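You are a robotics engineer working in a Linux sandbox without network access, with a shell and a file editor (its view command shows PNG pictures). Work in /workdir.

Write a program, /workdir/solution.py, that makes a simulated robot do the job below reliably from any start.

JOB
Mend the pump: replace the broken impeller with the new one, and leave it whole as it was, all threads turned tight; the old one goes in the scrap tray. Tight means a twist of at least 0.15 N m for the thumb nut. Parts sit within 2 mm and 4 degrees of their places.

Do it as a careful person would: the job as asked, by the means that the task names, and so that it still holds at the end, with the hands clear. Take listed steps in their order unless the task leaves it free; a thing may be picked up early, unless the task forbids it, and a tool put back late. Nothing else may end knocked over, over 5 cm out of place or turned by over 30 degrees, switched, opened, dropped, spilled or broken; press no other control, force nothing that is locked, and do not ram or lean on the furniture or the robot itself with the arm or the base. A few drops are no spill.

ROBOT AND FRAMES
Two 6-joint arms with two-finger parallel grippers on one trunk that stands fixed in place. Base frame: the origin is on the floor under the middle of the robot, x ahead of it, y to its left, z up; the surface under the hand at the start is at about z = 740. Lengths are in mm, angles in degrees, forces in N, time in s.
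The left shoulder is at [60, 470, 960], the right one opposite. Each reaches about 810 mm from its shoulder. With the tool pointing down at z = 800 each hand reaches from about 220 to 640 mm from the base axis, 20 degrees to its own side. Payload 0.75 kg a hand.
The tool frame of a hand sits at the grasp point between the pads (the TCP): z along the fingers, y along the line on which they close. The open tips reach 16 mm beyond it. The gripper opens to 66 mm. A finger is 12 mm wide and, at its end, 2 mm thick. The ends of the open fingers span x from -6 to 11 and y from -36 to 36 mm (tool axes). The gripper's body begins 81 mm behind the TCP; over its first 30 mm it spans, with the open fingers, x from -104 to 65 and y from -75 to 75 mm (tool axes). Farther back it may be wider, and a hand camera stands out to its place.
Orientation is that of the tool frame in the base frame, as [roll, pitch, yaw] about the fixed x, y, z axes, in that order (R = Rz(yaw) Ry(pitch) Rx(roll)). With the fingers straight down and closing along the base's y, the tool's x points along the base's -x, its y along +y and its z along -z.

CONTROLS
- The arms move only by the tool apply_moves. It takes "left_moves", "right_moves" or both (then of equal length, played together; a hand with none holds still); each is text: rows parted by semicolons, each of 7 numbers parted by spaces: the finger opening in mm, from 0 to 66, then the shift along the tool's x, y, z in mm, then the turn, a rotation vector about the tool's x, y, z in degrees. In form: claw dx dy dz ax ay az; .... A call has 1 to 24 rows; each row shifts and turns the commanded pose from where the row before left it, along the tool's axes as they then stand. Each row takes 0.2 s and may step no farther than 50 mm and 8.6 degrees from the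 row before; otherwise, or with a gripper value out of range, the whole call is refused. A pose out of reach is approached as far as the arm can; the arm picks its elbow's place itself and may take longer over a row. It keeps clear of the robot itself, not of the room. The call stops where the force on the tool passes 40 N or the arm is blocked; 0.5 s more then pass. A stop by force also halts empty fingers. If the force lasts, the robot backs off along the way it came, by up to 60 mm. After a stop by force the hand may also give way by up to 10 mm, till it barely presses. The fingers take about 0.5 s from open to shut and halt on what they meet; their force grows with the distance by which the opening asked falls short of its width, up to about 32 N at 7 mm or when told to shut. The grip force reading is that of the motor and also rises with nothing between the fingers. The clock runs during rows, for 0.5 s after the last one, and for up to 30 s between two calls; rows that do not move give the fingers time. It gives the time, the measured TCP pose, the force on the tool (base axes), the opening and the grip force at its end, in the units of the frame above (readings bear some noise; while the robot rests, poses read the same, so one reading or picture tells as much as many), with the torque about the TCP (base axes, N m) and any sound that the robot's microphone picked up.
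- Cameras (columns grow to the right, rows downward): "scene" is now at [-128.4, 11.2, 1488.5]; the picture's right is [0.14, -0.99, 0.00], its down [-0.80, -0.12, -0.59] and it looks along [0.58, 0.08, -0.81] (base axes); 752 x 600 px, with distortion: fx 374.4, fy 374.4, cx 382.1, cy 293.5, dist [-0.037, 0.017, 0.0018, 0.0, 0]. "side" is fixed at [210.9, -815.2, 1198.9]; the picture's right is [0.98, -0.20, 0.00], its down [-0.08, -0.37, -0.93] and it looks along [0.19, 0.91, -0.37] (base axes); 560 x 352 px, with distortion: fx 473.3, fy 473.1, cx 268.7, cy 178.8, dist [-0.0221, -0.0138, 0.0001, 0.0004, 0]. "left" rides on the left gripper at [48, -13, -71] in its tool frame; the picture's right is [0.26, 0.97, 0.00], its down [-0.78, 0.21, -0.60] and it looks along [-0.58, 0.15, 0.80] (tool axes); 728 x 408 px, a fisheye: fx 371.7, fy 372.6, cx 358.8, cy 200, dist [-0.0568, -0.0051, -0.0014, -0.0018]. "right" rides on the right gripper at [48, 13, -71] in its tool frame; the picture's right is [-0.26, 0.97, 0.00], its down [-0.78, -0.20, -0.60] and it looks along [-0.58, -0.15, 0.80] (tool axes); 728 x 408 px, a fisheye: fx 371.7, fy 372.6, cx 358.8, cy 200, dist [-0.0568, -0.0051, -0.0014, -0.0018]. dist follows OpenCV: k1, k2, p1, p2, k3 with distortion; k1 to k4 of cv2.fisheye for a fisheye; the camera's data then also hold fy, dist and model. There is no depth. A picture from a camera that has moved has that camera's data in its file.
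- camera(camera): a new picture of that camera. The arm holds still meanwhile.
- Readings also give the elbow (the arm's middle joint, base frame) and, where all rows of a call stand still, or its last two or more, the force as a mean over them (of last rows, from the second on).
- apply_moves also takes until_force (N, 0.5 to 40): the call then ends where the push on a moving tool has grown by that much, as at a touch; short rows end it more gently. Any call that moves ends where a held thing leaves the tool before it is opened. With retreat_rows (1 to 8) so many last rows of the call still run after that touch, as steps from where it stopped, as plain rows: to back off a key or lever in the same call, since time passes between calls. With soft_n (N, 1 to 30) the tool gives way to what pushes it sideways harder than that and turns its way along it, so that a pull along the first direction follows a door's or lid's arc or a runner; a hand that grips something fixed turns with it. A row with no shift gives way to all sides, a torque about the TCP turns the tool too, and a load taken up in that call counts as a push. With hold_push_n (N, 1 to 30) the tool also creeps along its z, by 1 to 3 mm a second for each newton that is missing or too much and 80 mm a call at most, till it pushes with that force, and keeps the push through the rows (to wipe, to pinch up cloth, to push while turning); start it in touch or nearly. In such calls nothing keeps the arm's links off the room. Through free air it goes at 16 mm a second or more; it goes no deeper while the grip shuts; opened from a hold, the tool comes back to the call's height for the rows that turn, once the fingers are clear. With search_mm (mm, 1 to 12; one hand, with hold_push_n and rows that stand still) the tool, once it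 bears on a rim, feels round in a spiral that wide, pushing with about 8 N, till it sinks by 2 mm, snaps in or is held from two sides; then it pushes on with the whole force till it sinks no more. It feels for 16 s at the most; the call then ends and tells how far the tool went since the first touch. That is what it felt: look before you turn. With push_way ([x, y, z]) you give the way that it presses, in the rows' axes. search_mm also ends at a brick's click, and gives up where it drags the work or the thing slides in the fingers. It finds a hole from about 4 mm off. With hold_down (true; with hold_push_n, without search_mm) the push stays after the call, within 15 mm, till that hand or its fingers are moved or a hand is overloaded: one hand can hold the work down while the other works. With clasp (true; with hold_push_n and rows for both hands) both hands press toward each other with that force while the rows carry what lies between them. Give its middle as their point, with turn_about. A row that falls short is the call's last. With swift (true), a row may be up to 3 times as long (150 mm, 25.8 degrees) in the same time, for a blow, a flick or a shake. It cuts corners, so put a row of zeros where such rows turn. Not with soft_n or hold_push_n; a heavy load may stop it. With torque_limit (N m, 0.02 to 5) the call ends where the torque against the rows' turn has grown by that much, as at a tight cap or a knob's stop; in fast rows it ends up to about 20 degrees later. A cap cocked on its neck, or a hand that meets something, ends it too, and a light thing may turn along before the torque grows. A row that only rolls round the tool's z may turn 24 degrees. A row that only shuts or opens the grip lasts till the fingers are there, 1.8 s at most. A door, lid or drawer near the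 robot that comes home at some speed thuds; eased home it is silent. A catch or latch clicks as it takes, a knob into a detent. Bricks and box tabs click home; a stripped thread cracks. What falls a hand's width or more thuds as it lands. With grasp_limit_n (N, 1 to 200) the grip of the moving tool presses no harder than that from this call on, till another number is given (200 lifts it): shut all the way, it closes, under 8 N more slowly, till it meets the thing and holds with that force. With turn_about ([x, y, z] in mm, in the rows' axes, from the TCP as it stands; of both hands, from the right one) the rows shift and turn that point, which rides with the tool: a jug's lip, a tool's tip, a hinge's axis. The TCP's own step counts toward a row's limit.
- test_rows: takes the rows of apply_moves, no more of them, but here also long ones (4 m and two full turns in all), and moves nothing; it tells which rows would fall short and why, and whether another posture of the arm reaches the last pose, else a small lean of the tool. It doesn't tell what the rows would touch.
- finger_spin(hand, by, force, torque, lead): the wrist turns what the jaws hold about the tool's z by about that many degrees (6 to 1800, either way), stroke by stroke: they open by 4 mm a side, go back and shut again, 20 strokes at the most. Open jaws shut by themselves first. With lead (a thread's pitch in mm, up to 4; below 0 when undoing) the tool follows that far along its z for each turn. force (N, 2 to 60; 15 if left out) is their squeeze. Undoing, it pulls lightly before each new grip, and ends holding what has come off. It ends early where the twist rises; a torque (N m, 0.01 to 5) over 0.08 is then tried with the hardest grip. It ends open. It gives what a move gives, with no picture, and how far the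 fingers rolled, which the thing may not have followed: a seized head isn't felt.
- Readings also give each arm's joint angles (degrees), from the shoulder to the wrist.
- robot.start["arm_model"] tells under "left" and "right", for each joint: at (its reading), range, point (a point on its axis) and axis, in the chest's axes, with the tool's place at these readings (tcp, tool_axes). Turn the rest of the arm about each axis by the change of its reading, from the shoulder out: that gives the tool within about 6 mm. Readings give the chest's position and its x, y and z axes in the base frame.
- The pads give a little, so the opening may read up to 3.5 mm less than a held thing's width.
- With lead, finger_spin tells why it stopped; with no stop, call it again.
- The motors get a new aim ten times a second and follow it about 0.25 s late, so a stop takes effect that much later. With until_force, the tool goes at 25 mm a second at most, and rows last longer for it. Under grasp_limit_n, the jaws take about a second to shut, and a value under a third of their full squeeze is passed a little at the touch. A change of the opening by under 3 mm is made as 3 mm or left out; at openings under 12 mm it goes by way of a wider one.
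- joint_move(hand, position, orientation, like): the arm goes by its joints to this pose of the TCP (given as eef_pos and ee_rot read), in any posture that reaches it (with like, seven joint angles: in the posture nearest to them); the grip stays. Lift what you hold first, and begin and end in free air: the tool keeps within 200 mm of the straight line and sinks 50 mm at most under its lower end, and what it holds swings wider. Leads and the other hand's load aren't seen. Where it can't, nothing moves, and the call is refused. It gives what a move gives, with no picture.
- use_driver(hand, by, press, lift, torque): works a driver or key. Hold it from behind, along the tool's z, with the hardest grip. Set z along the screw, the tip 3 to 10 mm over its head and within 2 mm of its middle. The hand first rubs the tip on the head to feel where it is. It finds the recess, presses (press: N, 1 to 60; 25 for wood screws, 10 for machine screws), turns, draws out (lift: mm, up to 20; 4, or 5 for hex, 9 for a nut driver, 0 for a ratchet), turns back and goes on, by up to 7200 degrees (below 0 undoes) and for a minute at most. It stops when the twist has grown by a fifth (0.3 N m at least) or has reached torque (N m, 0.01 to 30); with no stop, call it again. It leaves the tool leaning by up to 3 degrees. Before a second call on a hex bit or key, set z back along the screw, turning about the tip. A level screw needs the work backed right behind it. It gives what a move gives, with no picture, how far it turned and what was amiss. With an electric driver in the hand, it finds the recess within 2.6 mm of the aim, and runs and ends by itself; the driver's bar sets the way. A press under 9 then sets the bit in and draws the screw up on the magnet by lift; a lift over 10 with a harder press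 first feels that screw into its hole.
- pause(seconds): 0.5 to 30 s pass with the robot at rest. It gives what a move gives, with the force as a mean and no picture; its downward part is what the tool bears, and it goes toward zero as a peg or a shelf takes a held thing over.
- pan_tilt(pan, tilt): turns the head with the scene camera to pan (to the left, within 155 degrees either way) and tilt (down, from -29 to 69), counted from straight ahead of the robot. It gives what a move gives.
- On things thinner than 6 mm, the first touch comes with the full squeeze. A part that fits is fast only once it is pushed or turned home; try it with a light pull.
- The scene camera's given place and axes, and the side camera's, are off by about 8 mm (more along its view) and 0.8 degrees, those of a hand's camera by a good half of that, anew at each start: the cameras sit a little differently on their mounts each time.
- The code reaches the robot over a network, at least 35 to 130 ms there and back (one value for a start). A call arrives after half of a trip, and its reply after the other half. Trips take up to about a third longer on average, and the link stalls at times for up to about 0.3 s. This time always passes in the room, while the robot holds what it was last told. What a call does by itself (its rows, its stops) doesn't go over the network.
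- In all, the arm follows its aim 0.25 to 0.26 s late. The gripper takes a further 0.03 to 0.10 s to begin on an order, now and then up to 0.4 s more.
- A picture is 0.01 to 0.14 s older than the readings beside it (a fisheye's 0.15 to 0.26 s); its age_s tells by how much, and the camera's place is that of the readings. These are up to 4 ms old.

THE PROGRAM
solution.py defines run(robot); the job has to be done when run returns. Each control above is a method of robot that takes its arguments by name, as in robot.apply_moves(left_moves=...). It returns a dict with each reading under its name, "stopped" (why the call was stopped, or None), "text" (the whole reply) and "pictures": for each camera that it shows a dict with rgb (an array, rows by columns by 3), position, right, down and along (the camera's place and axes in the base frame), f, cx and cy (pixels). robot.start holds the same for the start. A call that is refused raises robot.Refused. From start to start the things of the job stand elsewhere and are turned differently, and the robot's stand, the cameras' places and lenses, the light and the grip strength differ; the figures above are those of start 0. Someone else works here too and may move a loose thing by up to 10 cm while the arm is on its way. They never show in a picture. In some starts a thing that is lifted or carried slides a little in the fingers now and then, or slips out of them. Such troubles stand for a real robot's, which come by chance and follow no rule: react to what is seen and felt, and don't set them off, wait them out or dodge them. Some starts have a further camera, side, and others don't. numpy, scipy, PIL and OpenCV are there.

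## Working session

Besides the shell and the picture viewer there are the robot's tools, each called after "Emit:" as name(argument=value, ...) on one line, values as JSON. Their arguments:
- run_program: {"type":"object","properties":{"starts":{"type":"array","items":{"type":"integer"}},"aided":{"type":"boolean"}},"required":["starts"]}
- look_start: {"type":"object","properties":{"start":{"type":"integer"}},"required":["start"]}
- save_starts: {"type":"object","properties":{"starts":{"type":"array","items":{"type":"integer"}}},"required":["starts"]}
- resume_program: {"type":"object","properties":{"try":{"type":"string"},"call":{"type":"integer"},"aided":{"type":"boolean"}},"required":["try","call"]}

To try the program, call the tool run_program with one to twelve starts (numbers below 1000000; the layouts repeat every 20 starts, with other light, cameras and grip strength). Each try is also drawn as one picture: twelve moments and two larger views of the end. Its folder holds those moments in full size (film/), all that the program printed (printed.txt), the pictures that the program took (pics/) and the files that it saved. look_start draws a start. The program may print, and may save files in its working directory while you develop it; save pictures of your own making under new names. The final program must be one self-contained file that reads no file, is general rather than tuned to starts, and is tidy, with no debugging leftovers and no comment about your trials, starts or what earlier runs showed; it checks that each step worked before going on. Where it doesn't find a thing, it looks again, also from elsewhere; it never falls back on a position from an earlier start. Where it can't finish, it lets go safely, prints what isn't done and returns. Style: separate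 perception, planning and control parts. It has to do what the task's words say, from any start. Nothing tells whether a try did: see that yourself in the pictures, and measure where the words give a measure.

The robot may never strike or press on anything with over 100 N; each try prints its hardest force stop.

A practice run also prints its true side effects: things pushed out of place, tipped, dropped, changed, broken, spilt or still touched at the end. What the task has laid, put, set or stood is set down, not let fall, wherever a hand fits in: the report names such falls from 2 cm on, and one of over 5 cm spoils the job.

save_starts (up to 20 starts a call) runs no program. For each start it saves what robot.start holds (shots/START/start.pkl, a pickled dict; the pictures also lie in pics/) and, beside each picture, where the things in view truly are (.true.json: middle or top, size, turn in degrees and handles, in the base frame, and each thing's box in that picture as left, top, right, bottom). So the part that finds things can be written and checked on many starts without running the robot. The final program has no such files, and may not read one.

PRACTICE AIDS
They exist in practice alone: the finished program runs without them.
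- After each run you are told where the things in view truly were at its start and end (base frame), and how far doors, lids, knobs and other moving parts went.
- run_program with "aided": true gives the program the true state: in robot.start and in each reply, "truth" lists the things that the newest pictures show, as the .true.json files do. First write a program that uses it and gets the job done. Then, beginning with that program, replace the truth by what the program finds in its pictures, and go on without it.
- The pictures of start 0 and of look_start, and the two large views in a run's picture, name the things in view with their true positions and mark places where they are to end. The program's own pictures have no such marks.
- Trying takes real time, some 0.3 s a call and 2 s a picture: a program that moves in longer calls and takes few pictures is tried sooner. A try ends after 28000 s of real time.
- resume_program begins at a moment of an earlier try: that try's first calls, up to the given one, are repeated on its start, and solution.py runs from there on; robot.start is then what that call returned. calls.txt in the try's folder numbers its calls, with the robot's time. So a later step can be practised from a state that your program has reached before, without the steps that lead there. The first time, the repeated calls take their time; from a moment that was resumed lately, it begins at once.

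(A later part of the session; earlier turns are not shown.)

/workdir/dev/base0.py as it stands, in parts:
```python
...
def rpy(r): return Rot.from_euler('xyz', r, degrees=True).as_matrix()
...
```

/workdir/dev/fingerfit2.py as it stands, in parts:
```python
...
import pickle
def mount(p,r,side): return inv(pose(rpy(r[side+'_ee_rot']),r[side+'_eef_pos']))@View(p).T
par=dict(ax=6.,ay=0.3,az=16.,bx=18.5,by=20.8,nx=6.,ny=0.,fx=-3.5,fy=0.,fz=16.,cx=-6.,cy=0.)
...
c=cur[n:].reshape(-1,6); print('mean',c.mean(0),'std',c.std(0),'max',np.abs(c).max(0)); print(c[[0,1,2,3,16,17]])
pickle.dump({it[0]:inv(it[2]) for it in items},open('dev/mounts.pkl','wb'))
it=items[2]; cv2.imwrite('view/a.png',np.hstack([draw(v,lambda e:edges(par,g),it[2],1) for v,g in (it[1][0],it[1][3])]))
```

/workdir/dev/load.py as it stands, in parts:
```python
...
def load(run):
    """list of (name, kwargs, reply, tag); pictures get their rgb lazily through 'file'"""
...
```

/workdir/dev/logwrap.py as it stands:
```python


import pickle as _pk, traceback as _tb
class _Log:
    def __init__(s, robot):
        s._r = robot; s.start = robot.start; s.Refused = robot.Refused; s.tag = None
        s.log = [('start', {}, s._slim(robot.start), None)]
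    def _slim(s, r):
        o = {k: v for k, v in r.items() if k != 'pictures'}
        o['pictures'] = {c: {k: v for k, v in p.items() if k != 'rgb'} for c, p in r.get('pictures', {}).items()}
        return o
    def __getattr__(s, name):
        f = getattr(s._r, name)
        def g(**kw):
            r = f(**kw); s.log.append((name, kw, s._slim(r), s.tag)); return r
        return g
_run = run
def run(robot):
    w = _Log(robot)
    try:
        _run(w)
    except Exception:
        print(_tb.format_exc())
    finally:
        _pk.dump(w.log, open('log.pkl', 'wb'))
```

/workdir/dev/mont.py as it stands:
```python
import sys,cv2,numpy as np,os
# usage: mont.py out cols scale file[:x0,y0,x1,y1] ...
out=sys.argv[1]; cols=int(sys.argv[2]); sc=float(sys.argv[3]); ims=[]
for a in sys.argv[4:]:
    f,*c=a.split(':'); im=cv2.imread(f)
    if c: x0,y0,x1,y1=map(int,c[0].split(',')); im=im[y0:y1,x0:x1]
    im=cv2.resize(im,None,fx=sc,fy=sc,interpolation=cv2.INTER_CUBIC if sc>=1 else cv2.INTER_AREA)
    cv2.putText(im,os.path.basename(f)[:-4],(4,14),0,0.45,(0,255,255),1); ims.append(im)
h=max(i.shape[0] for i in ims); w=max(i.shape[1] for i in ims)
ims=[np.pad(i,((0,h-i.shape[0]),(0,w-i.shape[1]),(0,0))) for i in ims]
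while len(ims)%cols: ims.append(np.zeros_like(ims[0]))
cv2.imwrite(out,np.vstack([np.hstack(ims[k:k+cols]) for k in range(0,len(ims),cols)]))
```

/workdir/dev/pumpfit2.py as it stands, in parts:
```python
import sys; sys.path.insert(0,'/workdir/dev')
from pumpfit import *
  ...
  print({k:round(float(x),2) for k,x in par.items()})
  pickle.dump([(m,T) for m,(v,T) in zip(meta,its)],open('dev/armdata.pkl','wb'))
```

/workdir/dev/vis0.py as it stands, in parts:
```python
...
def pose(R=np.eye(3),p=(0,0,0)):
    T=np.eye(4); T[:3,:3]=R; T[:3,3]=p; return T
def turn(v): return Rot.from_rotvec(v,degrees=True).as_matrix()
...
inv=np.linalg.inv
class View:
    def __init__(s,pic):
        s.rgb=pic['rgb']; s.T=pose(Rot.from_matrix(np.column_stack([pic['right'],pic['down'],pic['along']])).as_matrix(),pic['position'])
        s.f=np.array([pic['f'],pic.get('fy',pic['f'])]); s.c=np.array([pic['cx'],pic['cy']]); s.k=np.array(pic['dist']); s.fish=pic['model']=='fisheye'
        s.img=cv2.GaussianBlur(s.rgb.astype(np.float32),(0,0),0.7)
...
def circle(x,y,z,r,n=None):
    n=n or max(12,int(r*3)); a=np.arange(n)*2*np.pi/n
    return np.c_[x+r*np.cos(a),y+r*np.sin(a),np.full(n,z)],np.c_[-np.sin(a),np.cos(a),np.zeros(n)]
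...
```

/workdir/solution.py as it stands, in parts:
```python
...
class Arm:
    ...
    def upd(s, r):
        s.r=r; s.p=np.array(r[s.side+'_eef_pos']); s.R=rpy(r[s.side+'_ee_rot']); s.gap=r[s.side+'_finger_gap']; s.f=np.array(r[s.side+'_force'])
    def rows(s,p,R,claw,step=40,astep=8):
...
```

```bash
cd /workdir; cat > dev/armfit.py <<'E'
import sys; sys.path.insert(0,'/workdir/dev')
from vis0 import *; from kin import *
import pickle
from scipy.optimize import least_squares
data=pickle.load(open('dev/armdata.pkl','rb')); mounts=pickle.load(open('dev/mounts.pkl','rb'))
keys=sorted({(m[0],m[1]) for m,T in data}); S=[0,1,8]
D=[]
for (s,h,W,VT,r,r0),T in data:
    rd=pose(rpy(r[h+'_ee_rot']),r[h+'_eef_pos']); q=ik(rd[:3,3],rd[:3,:3],h)
    q0=ik(np.array(r0[h+'_eef_pos']),rpy(r0[h+'_ee_rot']),h) if h+'_eef_pos' in r0 else q
    D.append((s,h,W,T,q,np.tanh(np.degrees(q-q0))))
def ex(x): return pose(turn(x[3:]),x[:3])
def res(x,sag,play,show=False):
    out=[]
    for s,h,W,T,q,dr in D:
        k=keys.index((s,h)); b=x[18+12*k:24+12*k]; m=x[24+12*k:30+12*k]; w=x[18+72+3*S.index(s):][:3]
        a1,a2,a3=np.sin(q[1]),np.sin(q[1]+q[2]),np.sin(q[1]+q[2]+q[4])
        g=np.array([0,x[6]*a1+x[7]*a2,x[8]*a2,0,x[9]*a3,0])*sag
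        p,R=fk(q+np.radians(b+g+play*x[12:18]*dr),h)
        cam=pose(R,p)@ex(x[:6])@pose(turn(m[3:]),m[:3]+(0,0,17))@pose(p=(0,0,-17))@mounts[(s,h)]
        seen=W@pose(turn([0,0,w[2]]),(w[0],w[1],0))@inv(T)
        tip=np.array([0,0,110.,1]); 
        out.append(np.r_[((cam-seen)@tip)[:3]/.3,Rot.from_matrix(cam[:3,:3]@seen[:3,:3].T).as_rotvec(degrees=True)/.2])
    out=np.array(out)
    if show: print('rms mm',out[:,:3].std(0)*.3,'deg',out[:,3:].std(0)*.2)
    pri=np.r_[np.full(18,3.),np.tile([2,2,2,2,2,2,.2,.2,.3,.25,.25,.25],6),np.full(9,.3)]
    return np.r_[out.ravel(),x/pri]
for sag,play in ((0,0),(1,0),(1,1)):
    x=least_squares(res,np.zeros(18+72+9),args=(sag,play)).x; res(x,sag,play,True)
    print('tool',x[:6],'sag',x[6:10],'play',x[12:18])
    if sag and not play:
        for k,kk in enumerate(keys): print(kk,x[18+12*k:30+12*k])
E
time python3 dev/armfit.py
```

```text
rms mm [0.4  0.53 0.5 ] deg [0.14 0.13 0.09]
tool [ 1.21 -0.06  1.06 -0.01 -0.68 -0.94] sag [-0. -0. -0.  0.] play [-0. -0.  0.  0.  0.  0.]
rms mm [0.27 0.28 0.46] deg [0.16 0.13 0.09]
tool [ 1.11 -0.04 -2.26 -0.02 -0.54 -0.93] sag [ 0.26 -3.26  3.52 -0.28] play [-0.  0. -0.  0. -0.  0.]
(0, 'left') [ 0.12  2.18 -2.26 -1.34 -1.67  2.29 -0.06 -0.2   0.4   0.02 -0.03  0.04]
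(0, 'right') [-0.47  1.99 -1.92  1.87 -1.88  0.08 -0.02  0.16  0.19  0.03  0.05 -0.  ]
(1, 'left') [-1.    2.16 -1.75  0.35 -3.29 -2.56  0.09 -0.02  0.03 -0.   -0.04 -0.04]
(1, 'right') [-2.19  2.38 -2.58  3.73  1.76 -0.88 -0.03  0.02 -0.68 -0.22  0.1  -0.01]
(8, 'left') [ 0.1   2.62 -3.19 -1.01 -0.52  3.75  0.01 -0.07  0.35  0.12 -0.13  0.06]
(8, 'right') [-1.41  2.23 -2.13  3.74 -0.84 -3.1   0.01  0.12 -0.31  0.05  0.04 -0.05]
rms mm [0.25 0.23 0.28] deg [0.14 0.12 0.09]
tool [ 1.26 -0.06 -1.77 -0.01 -0.66 -0.95] sag [ 0.26 -1.86  3.8   0.41] play [0.01 0.14 0.25 0.05 0.36 0.01]
real	0m32.644s
user	0m34.819s
sys	0m0.080s
```

```bash
cd /workdir
mkdir -p src; cat > src/10_geometry.py <<'E'
"""Mend the pump: take off the thumb nuts and the cover, swap the impeller, and put it all together again.

Lengths are in mm and angles in degrees. Poses are 4 x 4 matrices.
"""
import cv2
import numpy as np
from numpy.linalg import inv, norm
from scipy.spatial.transform import Rotation

# ======================================================================================================
# Geometry
# ======================================================================================================

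UP = np.array([0.0, 0.0, 1.0])
UPPER_ARM, FOREARM, HAND = 305.9, 300.0, 199.75


def pose(axes=None, origin=(0, 0, 0)):
    result = np.eye(4)
    if axes is not None:
        result[:3, :3] = axes
    result[:3, 3] = origin
    return result


def shift(x, y, z):
    return pose(None, (x, y, z))


def turn(vector):
    return Rotation.from_rotvec(vector, degrees=True).as_matrix()


def turn_of(axes):
    return Rotation.from_matrix(axes).as_rotvec(degrees=True)


def about_z(angle):
    c, s = np.cos(np.radians(angle)), np.sin(np.radians(angle))
    return np.array([[c, -s, 0], [s, c, 0], [0, 0, 1.0]])


def about_y(angle):
    c, s = np.cos(np.radians(angle)), np.sin(np.radians(angle))
    return np.array([[c, 0, s], [0, 1.0, 0], [-s, 0, c]])


def step(six):
    """The pose that shifts by the first three numbers and turns by the last three."""
    return pose(turn(six[3:]), six[:3])


def step_of(frame):
    return np.r_[frame[:3, 3], turn_of(frame[:3, :3])]


def carry(frame, points):
    return np.asarray(points, float) @ frame[:3, :3].T + frame[:3, 3]


def wrap(angle):
    return (angle + 180.0) % 360.0 - 180.0


def bearing(vector):
    return np.degrees(np.arctan2(vector[1], vector[0]))


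def polar(radius, angle, z=0.0):
    return np.array([radius * np.cos(np.radians(angle)), radius * np.sin(np.radians(angle)), z])


def upright(x, y, z, yaw=0.0):
    return pose(about_z(yaw), (x, y, z))


def tilt_of(frame):
    return np.degrees(np.arccos(np.clip(frame[2, 2], -1, 1)))


def tool_axes(heading, lean=0.0):
    """Fingers down, the camera looking along the heading, and the tips swung that way by the lean."""
    return about_z(heading) @ about_y(-lean) @ np.diag([-1.0, 1.0, -1.0])


def forward(joints, shoulder):
    axes = about_z(joints[0]) @ about_y(joints[1])
    point = shoulder + axes[:, 2] * UPPER_ARM
    axes = axes @ about_y(joints[2])
    point = point + axes[:, 2] * FOREARM
    axes = axes @ about_z(joints[3]) @ about_y(joints[4]) @ about_z(joints[5])
    return pose(axes, point + axes[:, 2] * HAND)


def backward(tool, shoulder):
    """The joint angles, with the elbow up, that bring the tool to this pose."""
    wrist = tool[:3, 3] - tool[:3, 2] * HAND - shoulder
    elbow = np.arccos(np.clip((wrist @ wrist - UPPER_ARM ** 2 - FOREARM ** 2) / (2 * UPPER_ARM * FOREARM), -1, 1))
    lift = np.arctan2(norm(wrist[:2]), wrist[2]) - np.arctan2(FOREARM * np.sin(elbow),
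                                                              UPPER_ARM + FOREARM * np.cos(elbow))
    swing = np.arctan2(wrist[1], wrist[0])
    rest = (about_z(np.degrees(swing)) @ about_y(np.degrees(lift + elbow))).T @ tool[:3, :3]
    return np.degrees([swing, lift, elbow, np.arctan2(rest[1, 2], rest[0, 2]),
                       np.arccos(np.clip(rest[2, 2], -1, 1)), np.arctan2(rest[2, 1], -rest[2, 0])])


E
cat > src/20_shapes.py <<'E'
# ======================================================================================================
# Perception: the shapes of the parts
# ======================================================================================================

TABLE = 740.0
STUDS = [polar(52.0, angle) for angle in (90.0, 205.0, 335.0)]
FLANGE = 68.0
NUT_SEAT = 73.0
NUT_HEIGHT = 36.0


class Shape:
    """The edges of a rigid thing in its own frame, and the upright cylinders that hide them."""

    def __init__(self):
        self.points = np.zeros((0, 3))
        self.tangents = np.zeros((0, 3))
        self.facing = np.zeros((0, 3))
        self.barrels = []
        self.solids = []

    def _add(self, points, tangents, facing=None):
        self.points = np.vstack([self.points, points])
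        self.tangents = np.vstack([self.tangents, tangents])
        self.facing = np.vstack([self.facing, np.zeros_like(points) if facing is None else facing])
        return self

    def ring(self, radius, z, centre=(0, 0), span=(0.0, 360.0), pitch=2.0, near_side=False):
        count = max(3, int(np.radians(span[1] - span[0]) * radius / pitch))
        angles = np.radians(span[0] + (np.arange(count) + 0.5) / count * (span[1] - span[0]))
        out = np.c_[np.cos(angles), np.sin(angles), np.zeros(count)]
        return self._add(out * radius + (centre[0], centre[1], z), np.cross(UP, out), out if near_side else None)

    def line(self, start, end, pitch=2.0, near_side=False):
        start, end = np.array(start, float), np.array(end, float)
        count = max(2, int(norm(end - start) / pitch))
        along = np.tile((end - start) / norm(end - start), (count, 1))
        points = start + ((np.arange(count) + 0.5) / count)[:, None] * (end - start)
        return self._add(points, along, np.cross(along, UP) if near_side else None)

    def oblong(self, half_x, half_y, corner, z, pitch=5.0, near_side=False):
        for quarter in range(4):
            a, b = (half_x, half_y) if quarter % 2 == 0 else (half_y, half_x)
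            axes = about_z(90 * quarter)
            self.line(axes @ (a, corner - b, z), axes @ (a, b - corner, z), pitch, near_side)
            if corner > 0:
                self.ring(corner, z, axes @ (a - corner, b - corner, 0), (90 * quarter, 90 * quarter + 90),
                          pitch, near_side)
        return self

    def barrel(self, radius, low, high, centre=(0, 0), pitch=2.0):
        """An upright cylinder whose two outlines count as edges."""
        self.barrels.append((centre[0], centre[1], radius, low, high, pitch))
        return self

    def solid(self, radius, low, high, centre=(0, 0)):
        self.solids.append((centre[0], centre[1], radius, low, high))
        return self

    def plus(self, other, frame, edges=True):
        """This shape together with another that stands upright at the frame; without edges it only hides."""
        both = Shape()._add(self.points, self.tangents, self.facing)
        both.barrels, both.solids = list(self.barrels), list(self.solids)
        x, y, z = frame[:3, 3]
        for a, b, radius, low, high in other.solids:
            both.solid(radius, low + z, high + z, carry(frame, (a, b, 0)))
        if edges:
            axes = frame[:3, :3].T
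            both._add(carry(frame, other.points), other.tangents @ axes, other.facing @ axes)
            for a, b, radius, low, high, pitch in other.barrels:
                both.barrel(radius, low + z, high + z, carry(frame, (a, b, 0)), pitch)
        return both

    def hides(self, points, eye):
        hidden = np.zeros(len(points), bool)
        way = eye - points
        rise = np.where(np.abs(way[:, 2]) < 1e-6, 1e-6, way[:, 2])
        flat = (way[:, :2] ** 2).sum(1) + 1e-9
        for x, y, radius, low, high in self.solids:
            a, b = (low + 0.3 - points[:, 2]) / rise, (high - 0.3 - points[:, 2]) / rise
            enter, leave = np.clip(np.minimum(a, b), 0, 1), np.clip(np.maximum(a, b), 0, 1)
            offset = points[:, :2] - (x, y)
            nearest = np.clip(-(offset * way[:, :2]).sum(1) / flat, enter, leave)
            hidden |= (leave > enter) & (norm(offset + nearest[:, None] * way[:, :2], axis=1) < radius - 0.3)
        return hidden

    def edges(self, eye):
        """The edge points that can be seen from the eye, with their tangents."""
        way = eye - self.points
        shown = ~self.facing.any(axis=1) | ((way * self.facing).sum(1) > 0.12 * norm(way, axis=1))
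        points, tangents = [self.points[shown]], [self.tangents[shown]]
        for x, y, radius, low, high, pitch in self.barrels:
            towards = eye[:2] - (x, y)
            if norm(towards) < 1.5 * radius:
                continue
            spread = np.degrees(np.arccos(radius / norm(towards)))
            count = max(2, int((high - low) / pitch))
            heights = low + (np.arange(count) + 0.5) / count * (high - low)
            for side in (-1, 1):
                points.append(polar(radius, bearing(towards) + side * spread) + (x, y, 0) + np.outer(heights, UP))
                tangents.append(np.tile(side * UP, (count, 1)))
        points, tangents = np.vstack(points), np.vstack(tangents)
        shown = ~self.hides(points, eye)
        return points[shown], tangents[shown]


def nut_shape():
    nut = Shape().ring(11.7, NUT_HEIGHT).barrel(11.9, 25, 35).barrel(5.85, 4, 22).ring(8.1, 1.4, pitch=1.5)
    return nut.solid(11.7, 24, NUT_HEIGHT).solid(5.85, 0, 24.6).solid(8.1, 0, 1.4)


def cover_shape():
    cover = Shape().ring(17.2, 55).ring(13.9, 55).barrel(17.2, 38, 53)
    cover.ring(34.1, 27.3, pitch=4).ring(37.2, 24.4, pitch=3)
    cover.solid(17.2, 20, 55).solid(34.1, 0, 27.3).solid(37.2, 0, 24.4)
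    for radius in (42, 52, 62):
        cover.solid(11, 4, 26, polar(radius, 35))
    for stud in STUDS:
        cover.solid(9, 0, 5, stud)
    return cover


def motor_shape():
    motor = Shape().oblong(74.4, 64.4, 8.3, 14.5).oblong(75.2, 65.1, 8.3, 7.5, near_side=True)
    motor.solid(40, 55, FLANGE).solid(38, 14, 60)
    for stud in STUDS:
        motor.solid(9, FLANGE - 6, FLANGE, stud)
    return motor


def finger_shape(gap):
    """The outlines of both fingers as the hand's camera sees them."""
    fingers = Shape()
    for side in (-1, 1):
        def at(x, y, z):
            return x, side * (y + gap / 2), z
        fingers.line(at(8.9, 3.1, 14.4), at(17.4, 21.0, -27.4), pitch=1.8)
        fingers.line(at(4.7, 0.0, 16.2), at(-0.6, 0.0, 16.2), pitch=0.7)
        fingers.line(at(-1.8, 0.1, 14.6), at(-18.3, 4.7, -31.3), pitch=1.7)
    return fingers


def finger_hulls(gap):
    """Convex pieces that together cover the fingers."""
    wedge = [(8.5, 0, 16.2), (8.5, 2.3, 16.2), (-1.2, 0, 16.2), (-1.2, 2.3, 16.2),
             (19.6, 4, -38), (19.6, 25.7, -38), (-26, 6.8, -52), (-20, 25, -38)]
    heel = [(x, y, z) for x, z in ((19, -36), (25, -43), (28, -52), (27, -62), (0, -66), (-26, -52))
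            for y in (4, 30)]
    return [np.array(piece) * (1, side, 1) + (0, side * gap / 2, 0) for piece in (wedge, heel) for side in (-1, 1)]


NUT, COVER, MOTOR = nut_shape(), cover_shape(), motor_shape()


E
cat > src/30_vision.py <<'E'
# ======================================================================================================
# Perception: pictures, and fitting shapes to their edges
# ======================================================================================================


class View:
    """One picture with its lens and the camera's pose."""

    def __init__(self, picture):
        self.rgb = picture["rgb"]
        self.size = np.array(self.rgb.shape[1::-1])
        self.image = cv2.GaussianBlur(self.rgb.astype(np.float32), (0, 0), 0.7)
        axes = np.column_stack([picture["right"], picture["down"], picture["along"]])
        self.camera = pose(Rotation.from_matrix(axes).as_matrix(), picture["position"])
        self.focal = np.array([picture["f"], picture.get("fy", picture["f"])], float)
        self.centre = np.array([picture["cx"], picture["cy"]], float)
        self.fisheye = picture.get("model") == "fisheye"
        self.dist = np.array(picture.get("dist", np.zeros(5)), float)
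        self.blind = np.zeros(self.rgb.shape[:2], np.uint8)
        if self.fisheye:
            rows, columns = np.indices(self.blind.shape)
            self.blind[np.hypot(columns - self.centre[0], rows - self.centre[1]) > 0.94 * self.focal[0]] = 1

    def project(self, points):
        """Pixels of points that are given in the camera's frame."""
        k = self.dist
        if self.fisheye:
            radius = np.hypot(points[..., 0], points[..., 1]) + 1e-9
            angle = np.minimum(np.arctan2(radius, points[..., 2]), 1.5)
            a = angle * angle
            bent = angle * (1 + a * (k[0] + a * (k[1] + a * (k[2] + a * k[3]))))
            return points[..., :2] * (bent / radius)[..., None] * self.focal + self.centre
        depth = np.maximum(points[..., 2], 1e-3)
        x, y = points[..., 0] / depth, points[..., 1] / depth
        a = x * x + y * y
        gain = 1 + a * (k[0] + a * (k[1] + a * k[4]))
        bent = np.stack([x * gain + 2 * k[2] * x * y + k[3] * (a + 2 * x * x),
                         y * gain + k[2] * (a + 2 * y * y) + 2 * k[3] * x * y], -1)
        return bent * self.focal + self.centre

    def pixels(self, points):
        return self.project(carry(inv(self.camera), points))

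    def on_level(self, pixels, z):
        """Where the rays of these pixels meet the level z."""
        lens = np.array([[self.focal[0], 0, self.centre[0]], [0, self.focal[1], self.centre[1]], [0, 0, 1]])
        straighten = cv2.fisheye.undistortPoints if self.fisheye else cv2.undistortPoints
        flat = straighten(np.array(pixels, float).reshape(-1, 1, 2), lens, self.dist).reshape(-1, 2)
        rays = np.c_[flat, np.ones(len(flat))] @ self.camera[:3, :3].T
        return self.camera[:3, 3] + rays * ((z - self.camera[2, 3]) / rays[:, 2:])

    def sample(self, field, pixels):
        cells = np.clip(np.rint(pixels), 0, self.size - 1).astype(int)
        return field[cells[..., 1], cells[..., 0]]

    def shows(self, pixels):
        inside = ((pixels > 3) & (pixels < self.size - 4)).all(axis=-1)
        return inside & (self.sample(self.blind, pixels) == 0)

    def cover_up(self, hulls, margin=3):
        """Leaves out the part of the picture behind these convex bodies, given in the camera's frame."""
        covered = np.zeros_like(self.blind)
        for corners in hulls:
            shares = np.linspace(0, 1, 7)[:, None, None, None]
            points = (corners[:, None] * shares + corners[None] * (1 - shares)).reshape(-1, 3)
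            cv2.fillConvexPoly(covered, cv2.convexHull(np.rint(self.project(points)).astype(np.int32)), 1)
        self.blind |= cv2.dilate(covered, np.ones((2 * margin + 1, 2 * margin + 1)))

    def outline(self, shape, frame):
        """The shape's edge points in sight, their pixels and their normals in the picture."""
        local = inv(self.camera) @ frame
        points, tangents = shape.edges(inv(local)[:3, 3])
        pixels = self.project(carry(local, points))
        along = self.project(carry(local, points + 0.1 * tangents)) - pixels
        along /= norm(along, axis=1)[:, None] + 1e-12
        return points, pixels, np.c_[along[:, 1], -along[:, 0]]

    def nearest_edges(self, pixels, normals, reach):
        """How far along each normal the likeliest edge lies, and whether there is one."""
        offsets = np.arange(-reach - 1, reach + 1.01, 0.5)
        across = pixels[:, None] + offsets[None, :, None] * normals[:, None]
        along = np.c_[-normals[:, 1], normals[:, 0]][:, None]
        profile = 0.0
        for slide in (-1.5, 0.0, 1.5):
            at = (across + slide * along).astype(np.float32)
            profile += cv2.remap(self.image, at[..., 0], at[..., 1], cv2.INTER_LINEAR,
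                                 borderMode=cv2.BORDER_REPLICATE) / 3
        slope = norm(profile[:, 2:] - profile[:, :-2], axis=2)
        offsets = offsets[1:-1]
        peak = np.zeros(slope.shape, bool)
        peak[:, 1:-1] = (slope[:, 1:-1] >= slope[:, :-2]) & (slope[:, 1:-1] > slope[:, 2:])
        merit = np.sqrt(slope) * peak * np.exp(-0.5 * (offsets / (0.7 * reach)) ** 2)
        best, each = np.clip(merit.argmax(1), 1, len(offsets) - 2), np.arange(len(pixels))
        before, top, after = slope[each, best - 1], slope[each, best], slope[each, best + 1]
        distance = offsets[best] + 0.25 * np.clip((before - after) / (before - 2 * top + after - 1e-6), -1, 1)
        return distance, (merit.max(1) > 0) & (top > 4.0)

    def edge_maps(self):
        """Edge strength for each of eight directions."""
        dx, dy = cv2.Sobel(self.image, -1, 1, 0) / 8, cv2.Sobel(self.image, -1, 0, 1) / 8
        channel = (dx ** 2 + dy ** 2).argmax(2)[..., None]
        dx, dy = np.take_along_axis(dx, channel, 2)[..., 0], np.take_along_axis(dy, channel, 2)[..., 0]
        strength = np.hypot(dx, dy)
        strength = strength / (strength + 5) * (self.blind == 0)
        direction = np.arctan2(dy, dx)
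        return [(strength * np.cos(direction - k * np.pi / 8) ** 12).astype(np.float32) for k in range(8)]


class Fit:
    """Where a shape was found, which share of its edge points agree, and how many of them were in sight."""

    def __init__(self, frame, share=0.0, count=0, spread=None):
        self.frame, self.share, self.count = frame, share, count
        self.spread = np.eye(6) * 1e6 if spread is None else spread

    def good(self, share=0.5, count=40):
        return self.share >= share and self.count >= count


def refine(view, shape, frame, doubt, expected=None, reaches=(6, 4, 3, 2, 2)):
    """Draws the shape onto the edges near it. Doubt is the covariance of a step from the expected pose."""
    expected = frame if expected is None else expected
    stiffness = inv(doubt)
    fit = Fit(frame)
    for reach in reaches:
        points, pixels, normals = view.outline(shape, frame)
        seen = view.shows(pixels)
        if seen.sum() < 12:
            return Fit(frame)
        points, pixels, normals = points[seen], pixels[seen], normals[seen]
        distance, found = view.nearest_edges(pixels, normals, reach)
        local = inv(view.camera) @ frame
        slopes = np.stack([((view.project(carry(local @ step(0.01 * axis), points)) - pixels) * normals).sum(1)
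                           for axis in np.eye(6)], 1) / 0.01
        strayed = step_of(inv(expected) @ frame)
        change = np.zeros(6)
        for _ in range(5):
            weights = 0.5 * found / (1 + ((distance - slopes @ change) / (reach / 3)) ** 2) ** 2
            system = (slopes.T * weights) @ slopes + stiffness
            change = np.linalg.solve(system, (slopes.T * weights) @ distance - stiffness @ strayed)
        frame = frame @ step(change)
        fit = Fit(frame, np.mean(found & (np.abs(distance - slopes @ change) < 0.9)), len(points), inv(system))
    return fit


def search(view, shape, frame, doubt, samples=1000):
    """The pose, within the doubt, at which the shape lies best on the picture's edges."""
    points, pixels, normals = view.outline(shape, frame)
    if len(points) < 12:
        return frame
    stride = max(1, len(points) // 250)
    points, pixels, normals = points[::stride], pixels[::stride], normals[::stride]
    bins = np.rint(np.arctan2(normals[:, 1], normals[:, 0]) / np.pi * 8).astype(int) % 8
    local, maps, random = inv(view.camera) @ frame, view.edge_maps(), np.random.default_rng(0)
    middle, spread = np.zeros(6), doubt
    for blur in (11, 9, 7, 5, 3, 3):
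        fields = np.stack([cv2.GaussianBlur(cv2.dilate(m, np.ones((blur, blur))), (0, 0), blur / 2) for m in maps])
        neutral = 1.3 * fields.mean()
        fields[:, view.blind > 0] = fields[:, [0, -1], :] = fields[:, :, [0, -1]] = neutral
        steps = random.multivariate_normal(middle, spread, samples)
        steps[0] = middle
        moved = points @ turn(steps[:, 3:]).transpose(0, 2, 1) + steps[:, None, :3]
        cells = np.clip(np.rint(view.project(carry(local, moved))), 0, view.size - 1).astype(int)
        best = steps[np.argsort(-fields[bins, cells[..., 1], cells[..., 0]].mean(1))[:samples // 40]]
        middle, spread = best.mean(0), 1.5 * np.cov(best.T) + 1e-4 * doubt
    return frame @ step(best[0])


def doubt_of(sideways, height, tilt, yaw):
    return np.diag(np.square([sideways, sideways, height, tilt, tilt, yaw], dtype=float))


def camera_doubt(view, frame, shifts, turns):
    """What an unsure camera pose means for a thing at the frame, as the covariance of a step of the thing."""
    local = inv(view.camera) @ frame
    slopes = np.stack([step_of(inv(local) @ step(0.01 * axis) @ local) for axis in np.eye(6)], 1) / 0.01
    return slopes @ doubt_of(shifts, shifts, turns, turns) @ slopes.T


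def locate(view, shape, frame, doubt, enough=0.55):
    """Fits the shape where it is expected, and searches round about if that does not convince."""
    fit = refine(view, shape, frame, doubt)
    if fit.share < enough:
        other = refine(view, shape, search(view, shape, frame, doubt), doubt, frame)
        if other.share > fit.share:
            fit = other
    return fit


def find_fingers(view, tool, gap):
    """The tool's pose in the picture, from the outlines of the dark fingers."""
    shape = finger_shape(gap)
    points, pixels, normals = view.outline(shape, tool)
    local = inv(view.camera) @ tool
    middles = view.project(carry(local, np.outer(np.sign(points[:, 1]), (0, gap / 2 + 3, 0)) + (4, 0, 0)))
    outward = normals * np.sign(((pixels - middles) * normals).sum(1))[:, None]
    light = cv2.GaussianBlur(np.log(view.image.mean(2) + 10), (0, 0), 1.5)
    across, along = np.arange(-12, 12.1, 0.75), np.arange(-16, 16.1, 2.0)
    shifts = np.stack(np.meshgrid(across, across, along), -1).reshape(-1, 3)
    tried = view.project(carry(local, points)[None] + shifts[:, None])
    contrast = view.sample(light, tried + 2 * outward) - view.sample(light, tried - 2 * outward)
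    best = shifts[np.clip(contrast, -0.5, 0.7).mean(1).argmax()]
    return refine(view, shape, view.camera @ shift(*best) @ local, doubt_of(10, 10, 0.3, 0.3), tool)


E
cat > src/50_arm.py <<'E'
# ======================================================================================================
# Control: the arms
# ======================================================================================================


class Trouble(Exception):
    """A step did not work."""


class Arm:
    """One arm. Its poses are true ones: the joint offsets learnt from the pictures are allowed for."""

    FRICTION = np.array([0.28, 0.6, 0.55, 0.3, 0.2, 0.45])
    LEVERS = np.array([9.5, 9.5, 6.0, 3.0, 3.5, 0.8])

    def __init__(self, robot, side):
        self.robot, self.side = robot, side
        self.sign = 1.0 if side == "left" else -1.0
        start = robot.start
        self.shoulder = np.array(start["chest position"]) + start["arm_model"][side]["point"][1]
        self.offsets = np.array([0.0, -1.0, 1.5, 0.0, -1.5, 0.0])
        self.take_readings(start)
        self.aim = self.read.copy()
        self.claw = 66.0
        self.lag = np.zeros(6)
        self.given_mount = inv(self.read) @ View(start["pictures"][side]).camera
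        self.mount = self.given_mount

    def take_readings(self, reply):
        axes = Rotation.from_euler("xyz", reply[self.side + "_ee_rot"], degrees=True).as_matrix()
        self.read = pose(axes, reply[self.side + "_eef_pos"])
        self.gap = reply[self.side + "_finger_gap"]
        self.force = np.array(reply[self.side + "_force"])
        self.torque = np.array(reply[self.side + "_torque"])
        self.reply = reply
        return reply

    @property
    def joints(self):
        return backward(self.read, self.shoulder)

    @property
    def tool(self):
        return forward(self.joints + self.offsets, self.shoulder)

    def joints_for(self, tool):
        return backward(tool, self.shoulder) - self.offsets

    def send(self, aims, claw=None, rest=0, pace=40.0, twist=8.0, **options):
        """Leads the commanded pose through these aims."""
        self.claw = self.claw if claw is None else claw
        rows, at = [], self.aim
        for aim in aims:
            whole = step_of(inv(at) @ aim)
            count = int(max(1, np.ceil(norm(whole[:3]) / pace), np.ceil(norm(whole[3:]) / twist)))
            stations = [at @ step(whole * k / count) for k in range(count + 1)]
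            rows += [(step_of(inv(a) @ b), b) for a, b in zip(stations, stations[1:])]
            at = aim
        rows += [(np.zeros(6), at)] * rest
        for first in range(0, len(rows), 24):
            batch = rows[first:first + 24]
            text = "; ".join(" ".join("%.3f" % value for value in (self.claw, *row)) for row, _ in batch)
            reply = self.take_readings(self.robot.apply_moves(**{self.side + "_moves": text}, **options))
            if reply["stopped"]:
                self.aim = self.read.copy()
                break
            self.aim = batch[-1][1]
        return reply

    def move(self, *tools, **options):
        return self.send([forward(self.joints_for(tool) + self.lag, self.shoulder) for tool in tools], **options)

    def settle(self, tool, within=0.5, tries=6):
        """Brings the tool onto the pose, leading each joint by its friction, and tells how far off it rests."""
        wanted = self.joints_for(tool)
        for _ in range(tries):
            if self.miss(tool) < within:
                break
            before = self.joints
            error = wanted - before
            way = np.sign(error) * (np.abs(error) * self.LEVERS > 0.35 * within)
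            lead = wanted + self.lag + way * self.FRICTION
            hold = wanted + self.lag
            self.send([forward(lead, self.shoulder)] * 3 + [forward(hold, self.shoulder)], rest=1)
            self.lag += np.clip(0.7 * (wanted - self.joints), -0.3, 0.3) * np.abs(way)
        return self.miss(tool)

    def miss(self, tool):
        error = step_of(inv(tool) @ self.tool)
        return np.hypot(norm(error[:3]), 0.5 * norm(error[3:]))

    def grip(self, claw, **options):
        return self.send([], claw=claw, rest=3, **options)

    def look(self):
        view = View(self.robot.camera(camera=self.side)["pictures"][self.side])
        self.read = view.camera @ inv(self.given_mount)
        view.camera = self.tool @ self.mount
        view.cover_up([carry(inv(self.mount), hull) for hull in finger_hulls(self.gap)])
        return view

    def calibrate(self):
        """Learns how the camera sits on the hand."""
        self.take_readings(self.robot.pause(seconds=0.5))
        view = View(self.robot.camera(camera=self.side)["pictures"][self.side])
        self.given_mount = inv(self.read) @ view.camera
        fit = find_fingers(view, self.read, self.gap)
        if fit.good(0.7, 80):
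            self.mount = inv(fit.frame) @ view.camera
        return fit.good(0.7, 80)


class Calibration:
    """A Kalman filter over the joint offsets of both arms and the pump's place, fed by sightings of the pump."""

    def __init__(self, arms, pump):
        self.arms = arms
        self.place = np.r_[pump[:2, 3], bearing(pump[:, 0])]
        self.doubt = np.diag(np.square([1, 1, 1, 2.5, 2.5, 2.5] * 2 + [12, 12, 5]))

    @property
    def pump(self):
        return upright(self.place[0], self.place[1], TABLE, self.place[2])

    def learn(self, arm, view, fit):
        first = 6 * self.arms.index(arm)
        slots = np.r_[first:first + 6, 12:15]
        local, joints, middle = inv(view.camera) @ fit.frame, arm.joints, shift(0, 0, 100)

        def mismatch(state):
            seen = forward(joints + state[:6], arm.shoulder) @ arm.mount @ local
            return step_of(inv(upright(state[6], state[7], TABLE, state[8]) @ middle) @ seen @ middle)

        self.doubt += np.diag(np.square([0.03] * 12 + [0.3, 0.3, 0.1]))
        prior = np.r_[self.arms[0].offsets, self.arms[1].offsets, self.place]
        state = prior.copy()
        for _ in range(3):
            error = mismatch(state[slots])
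            slopes = np.zeros((6, 15))
            slopes[:, slots] = np.stack([mismatch(state[slots] + 0.01 * axis) - error for axis in np.eye(9)], 1) / 0.01
            gain = self.doubt @ slopes.T @ inv(slopes @ self.doubt @ slopes.T + doubt_of(1.0, 1.0, 0.35, 0.3))
            state = prior - gain @ (error + slopes @ (prior - state))
        self.doubt -= gain @ slopes @ self.doubt
        self.arms[0].offsets, self.arms[1].offsets, self.place = state[:6], state[6:12], state[12:]
        view.camera = arm.tool @ arm.mount
        fit.frame = view.camera @ local


E
cat > dev/build.py <<'E'
import sys,glob
s=''.join(open(f).read() for f in sorted(glob.glob('/workdir/src/*.py')))
for f in sys.argv[1:]: s+='\n\n'+open(f).read()
open('/workdir/solution.py','w').write(s.rstrip('\n')+'\n')
E
cat > dev/dbg.py <<'E'
np.set_printoptions(precision=2, suppress=True, linewidth=200)
_out = open('dev.txt', 'w')
def say(*a):
    print(*[('%.2f' % x if isinstance(x, float) else x) for x in a], file=_out, flush=True)
def overlay(view, items, name=None, sc=2):
    im = cv2.resize(view.rgb[:, :, ::-1], None, fx=sc, fy=sc, interpolation=cv2.INTER_CUBIC)
    for c in cv2.findContours(cv2.resize(view.blind, None, fx=sc, fy=sc), cv2.RETR_LIST, cv2.CHAIN_APPROX_NONE)[0]:
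        cv2.polylines(im, [c], True, (255, 0, 255), 1)
    for k, (shape, frame) in enumerate(items):
        P, px, n = view.outline(shape, frame)
        for p in px[view.shows(px)]:
            q = (p + .5) * sc - .5
            cv2.circle(im, (int(q[0] * 16), int(q[1] * 16)), 16, [(0, 255, 0), (255, 255, 0), (0, 255, 255)][k % 3], -1, cv2.LINE_AA, 4)
    if name: cv2.imwrite(name + '.jpg', im, [cv2.IMWRITE_JPEG_QUALITY, 92])
    return im
def truth(r, name): return [t for t in r['truth'] if t['name'] == name and 'centre' in t]
def brief(r):
    return '; '.join(l for l in r['text'].split('\n') if not any(w in l for w in ('joint angles', 'elbow', 'chest', 'head pan', 'left_', 'right_', 'joints allow')))
def state(arm, tag=''):
    say(tag, 'p', arm.tool[:3, 3], 'F', arm.force, 'Tq', arm.torque, 'gap', arm.gap, 'gf', arm.reply[arm.side + '_finger_force'], brief(arm.reply))
E
cat > dev/e1.py <<'E'
def whole(nuts=(0, 1, 2), cover=True):
    s = MOTOR.plus(COVER, shift(0, 0, FLANGE)) if cover else MOTOR
    for k in nuts: s = s.plus(NUT, shift(*(STUDS[k] + (0, 0, NUT_SEAT))))
    return s
def setup(robot):
    L, R = Arm(robot, 'left'), Arm(robot, 'right')
    m = truth(robot.start, 'pump motor')[0]
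    cal = Calibration([L, R], upright(m['centre'][0], m['centre'][1], TABLE, m['yaw']))
    for a in (L, R):
        a.move(pose(tool_axes(0), (350, a.sign * 330, 1000)), rest=2); say('calib', a.calibrate(), step_of(inv(a.given_mount) @ a.mount))
    return L, R, cal
_n = [0]
def sight(arm, cal, shape, save=True):
    v = arm.look(); f = locate(v, shape, cal.pump, camera_doubt(v, cal.pump, 6, 2.5) + doubt_of(1, 1, .1, 1), 0.6)
    _n[0] += 1
    if save: overlay(v, [(shape, f.frame)], 'ov%02d' % _n[0])
    d = step_of(inv(cal.pump) @ f.frame)
    if f.good(0.4): cal.learn(arm, v, f)
    say('sight', _n[0], f.share, f.count, 'innov', d, 'after', step_of(inv(cal.pump) @ f.frame), 'off', arm.offsets)
    return v, f
def things(robot, arm, names=('thumb nut', 'pump motor')):
    r = robot.camera(camera='scene')
    say('   truth', [(t['name'][-6:], t['centre'], t['yaw'], t['tilt']) for n in names for t in truth(r, n)])
def run(robot):
    L, R, cal = setup(robot); A = R
    p = cal.pump[:3, 3]; az = bearing(p - A.shoulder)
    for back, z, dy in ((60, 950, 0), (50, 900, 50), (50, 900, -50)):
        A.move(pose(tool_axes(az + dy), p - polar(back, az + dy) + (0, 0, z - TABLE)), rest=2); sight(A, cal, whole())
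    k = 2
    at = lambda f, h: f @ pose(inv(f[:3, :3]) @ f[:3, :3] @ about_z(-cal.place[2]) @ tool_axes(az), STUDS[k] + (0, 0, h))
    A.move(at(cal.pump, 140), claw=40, rest=2); say('settle', A.settle(at(cal.pump, 140)))
    v, f = sight(A, cal, whole())
    A.move(at(f.frame, 115), pace=12, rest=2); say('settle', A.settle(at(f.frame, 115)))
    v, f = sight(A, cal, whole()); say('rel', step_of(inv(at(f.frame, 115)) @ A.tool))
    say('settle', A.settle(at(f.frame, 115))); state(A, 'before')
    A.grip(0, grasp_limit_n=20); state(A, 'shut'); A.look()
    for i in range(6):
        A.take_readings(robot.finger_spin(hand=A.side, by=-360, force=20, lead=-1.0)); state(A, 'spin'); things(robot, A); A.look()
E
python3 dev/build.py dev/dbg.py dev/e1.py dev/logwrap.py
```

```text
(no output)
```

Emit:
run_program(starts=[0], aided=true)

```text
start 0: the program ran to its end; ended at 271 s after 54 calls; force stops 0; side effects: none; picture: runs/004_start0/film.png
truly, at the start (base frame, mm): pump motor middle [335.0, 4.0, 784.0], turned -74.0 degrees; pump cover middle [347.0, 5.0, 835.0], turned -74.0 degrees; new impeller middle [309.0, 265.0, 757.0], turned 24.0 degrees; thumb nut middle [385.0, 18.0, 831.0], turned -74.0 degrees; thumb nut middle [301.0, 43.0, 831.0], turned -74.0 degrees; thumb nut middle [327.0, -47.0, 831.0], turned -74.0 degrees; broken impeller middle [334.0, 5.0, 822.0], turned -74.0 degrees; scrap tray top [509.0, -221.0, 744.0], turned 78.0 degrees; brown parts board middle [379.0, 228.0, 749.0], turned -91.0 degrees; scrap tray middle [509.0, -221.0, 755.0], turned -102.0 degrees; folded work shorts middle [412.0, 537.0, 764.0], turned -89.0 degrees; folded work shorts middle [402.0, 532.0, 748.0], turned -91.0 degrees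; blue work shorts middle [714.0, 286.0, 774.0], its own corners (two of the hem, then the upper outer ends) [[668.0, 296.0, 741.0], [677.0, 167.0, 741.0], [781.0, 168.0, 745.0], [807.0, 316.0, 742.0]], the middle of its top edge [734.0, 211.0, 741.0], 18% lying open; black plug middle [310.0, -418.0, 770.0], turned -90.0 degrees; green plug middle [348.0, -418.0, 770.0], turned -90.0 degrees
truly, at the end (base frame, mm): pump motor middle [336.0, 7.0, 784.0], turned -75.0 degrees; pump cover middle [348.0, 8.0, 835.0], turned -75.0 degrees; new impeller middle [309.0, 265.0, 757.0], turned 24.0 degrees; thumb nut middle [386.0, 20.0, 831.0], turned -75.0 degrees; thumb nut middle [302.0, 47.0, 831.0], turned -75.0 degrees; thumb nut middle [327.0, -44.0, 831.0], turned 137.0 degrees; broken impeller middle [334.0, 8.0, 822.0], turned -75.0 degrees; scrap tray top [509.0, -221.0, 744.0], turned 78.0 degrees; brown parts board middle [379.0, 228.0, 749.0], turned -91.0 degrees; scrap tray middle [509.0, -221.0, 755.0], turned -102.0 degrees; folded work shorts middle [412.0, 537.0, 764.0], turned -89.0 degrees; folded work shorts middle [402.0, 532.0, 748.0], turned -91.0 degrees; black plug middle [310.0, -418.0, 770.0], turned -90.0 degrees; green plug middle [348.0, -418.0, 770.0], turned -90.0 degrees; brown plug middle [386.0, -418.0, 770.0], turned -90.0 degrees; pump leaflet middle [718.0, -102.0, 873.0], turned -90.0 degrees
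```

```bash
cd /workdir; cat runs/004*/dev.txt
```

```text
calib True [-2.93 -2.88  9.4  -0.08  0.18 -0.08]
calib True [ 0.98 -1.8   9.41  0.17 -0.08 -0.02]
sight 1 0.82 473 innov [ 9.16  4.73 -1.86  0.68 -1.84 -0.21] after [ 0.06  0.03  0.01  0.01 -0.05 -0.  ] off [-0.09 -1.1   1.45  1.78 -2.11 -0.06]
sight 2 0.78 448 innov [-0.65  0.41  0.69  0.26 -0.21  0.13] after [ 0.04  0.2   0.33  0.14 -0.11  0.06] off [-0.17 -0.99  1.34  1.94 -2.08 -0.78]
sight 3 0.81 421 innov [-0.66 -0.63 -0.12 -0.14  0.53 -0.03] after [-0.56 -0.24  0.03 -0.1   0.35 -0.01] off [-0.16 -1.01  1.35  1.78 -1.96 -1.  ]
settle 0.75
sight 4 0.76 280 innov [ 0.75 -0.53  0.39 -0.01 -0.15 -0.1 ] after [ 0.52 -0.3   0.31 -0.01 -0.12 -0.07] off [-0.15 -0.95  1.27  1.81 -1.96 -0.84]
settle 0.90
sight 5 0.69 275 innov [ 0.51 -1.27  0.82 -0.05  0.08 -0.13] after [ 0.33 -0.86  0.61 -0.05  0.05 -0.09] off [-0.14 -0.82  1.08  1.79 -1.88 -0.65]
rel [-1.31 -0.97 -0.09  0.1   0.03  0.35]
settle 1.50
before p [325.24 -44.55 857.02] F [-0.5 -0.4  0. ] Tq [-0.1  -0.03 -0.01] gap 40.00 gf 0.00 time: 50.3
shut p [326.25 -44.05 857.15] F [ 0.  -0.4 -0.9] Tq [0.13 0.05 0.02] gap 22.50 gf 18.80 time: 52.0
spin p [324.71 -46.86 831.91] F [-0.4 -0.4 -0.2] Tq [0.02 0.01 0.02] gap 65.80 gf 0.00 time: 134.2; fingers rolled: -217.0; strokes: 6
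   truth [('mb nut', [385.0, 18.0, 831.0], -74.0, 0), ('mb nut', [301.0, 43.0, 831.0], -74.0, 0), ('mb nut', [326.0, -48.0, 831.0], 139.0, 0), (' motor', [335.0, 4.0, 784.0], -74.0, 0)]
spin p [326.07 -42.   853.86] F [2.1 4.9 3.1] Tq [ 0.    0.18 -0.01] gap 22.40 gf 31.50 time: 220.1; fingers rolled: -2.0; strokes: 3; stopped: the arm has no room for the strokes
   truth [('mb nut', [385.0, 18.0, 831.0], -75.0, 0), ('mb nut', [301.0, 44.0, 831.0], -75.0, 0), ('mb nut', [326.0, -46.0, 831.0], 137.0, 0), (' motor', [335.0, 5.0, 784.0], -75.0, 0)]
spin p [327.28 -40.56 882.53] F [-5.5 -9.  -1.2] Tq [0.09 0.02 0.05] gap 65.50 gf 0.00 time: 261.7; stopped: the force on the tool changed by as much as was asked; the commanded pose is now the measured one; fingers rolled: -1.0; strokes: 1
   truth [('mb nut', [386.0, 20.0, 831.0], -75.0, 0), ('mb nut', [302.0, 47.0, 831.0], -75.0, 0), ('mb nut', [327.0, -44.0, 831.0], 137.0, 0), (' motor', [336.0, 7.0, 784.0], -75.0, 0)]
spin p [327.27 -40.66 882.72] F [-2.9 -6.9 -0.9] Tq [0.09 0.02 0.07] gap 0.00 gf 12.40 time: 266.0; fingers rolled: 0.0; strokes: 0; stopped: the jaws are shut, and hold nothing
   truth [('mb nut', [386.0, 20.0, 831.0], -75.0, 0), ('mb nut', [302.0, 47.0, 831.0], -75.0, 0), ('mb nut', [327.0, -44.0, 831.0], 137.0, 0), (' motor', [336.0, 7.0, 784.0], -75.0, 0)]
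spin p [327.37 -40.36 882.81] F [-3.  -6.3  0.1] Tq [0.11 0.04 0.1 ] gap 0.00 gf 11.80 time: 268.3; fingers rolled: 0.0; strokes: 0; stopped: the jaws are shut, and hold nothing
   truth [('mb nut', [386.0, 20.0, 831.0], -75.0, 0), ('mb nut', [302.0, 47.0, 831.0], -75.0, 0), ('mb nut', [327.0, -44.0, 831.0], 137.0, 0), (' motor', [336.0, 7.0, 784.0], -75.0, 0)]
spin p [327.37 -40.16 882.91] F [-3.2 -5.3  0.2] Tq [0.09 0.02 0.03] gap 0.00 gf 12.00 time: 270.6; fingers rolled: 0.0; strokes: 0; stopped: the jaws are shut, and hold nothing
   truth [('mb nut', [386.0, 20.0, 831.0], -75.0, 0), ('mb nut', [302.0, 47.0, 831.0], -75.0, 0), ('mb nut', [327.0, -44.0, 831.0], 137.0, 0), (' motor', [336.0, 7.0, 784.0], -75.0, 0)]
```

```bash
cd /workdir; R=runs/004_start0; ls $R/pics | grep right.png | tr '\n' ' '; fs=($(ls $R/pics/*right.png)); python3 dev/mont.py view/a.png 3 0.7 ${fs[6]} ${fs[7]} ${fs[8]} ${fs[9]} ${fs[10]}; python3 dev/mont.py view/b.png 1 0.7 $R/ov05.jpg; python3 - <<'E'
import cv2,numpy as np
a=cv2.imread('view/a.png'); b=cv2.imread('view/b.png'); b=cv2.resize(b,None,fx=.5,fy=.5); a[-b.shape[0]:,-b.shape[1]:]=b; cv2.imwrite('view/a.png',a)
E
cat $R/calls.txt | tail -22 | head -8
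```

```text
000_right.png 007_right.png 009_right.png 012_right.png 014_right.png 024_right.png 034_right.png 044_right.png 048_right.png 052_right.png 056_right.png 059_right.png 062_right.png 065_right.png 33 48.7 s apply_moves
34 50.3 s apply_moves
35 52.0 s apply_moves
36 52.1 s camera
37 134.2 s finger_spin
38 134.3 s camera
39 134.4 s camera
40 220.1 s finger_spin
```

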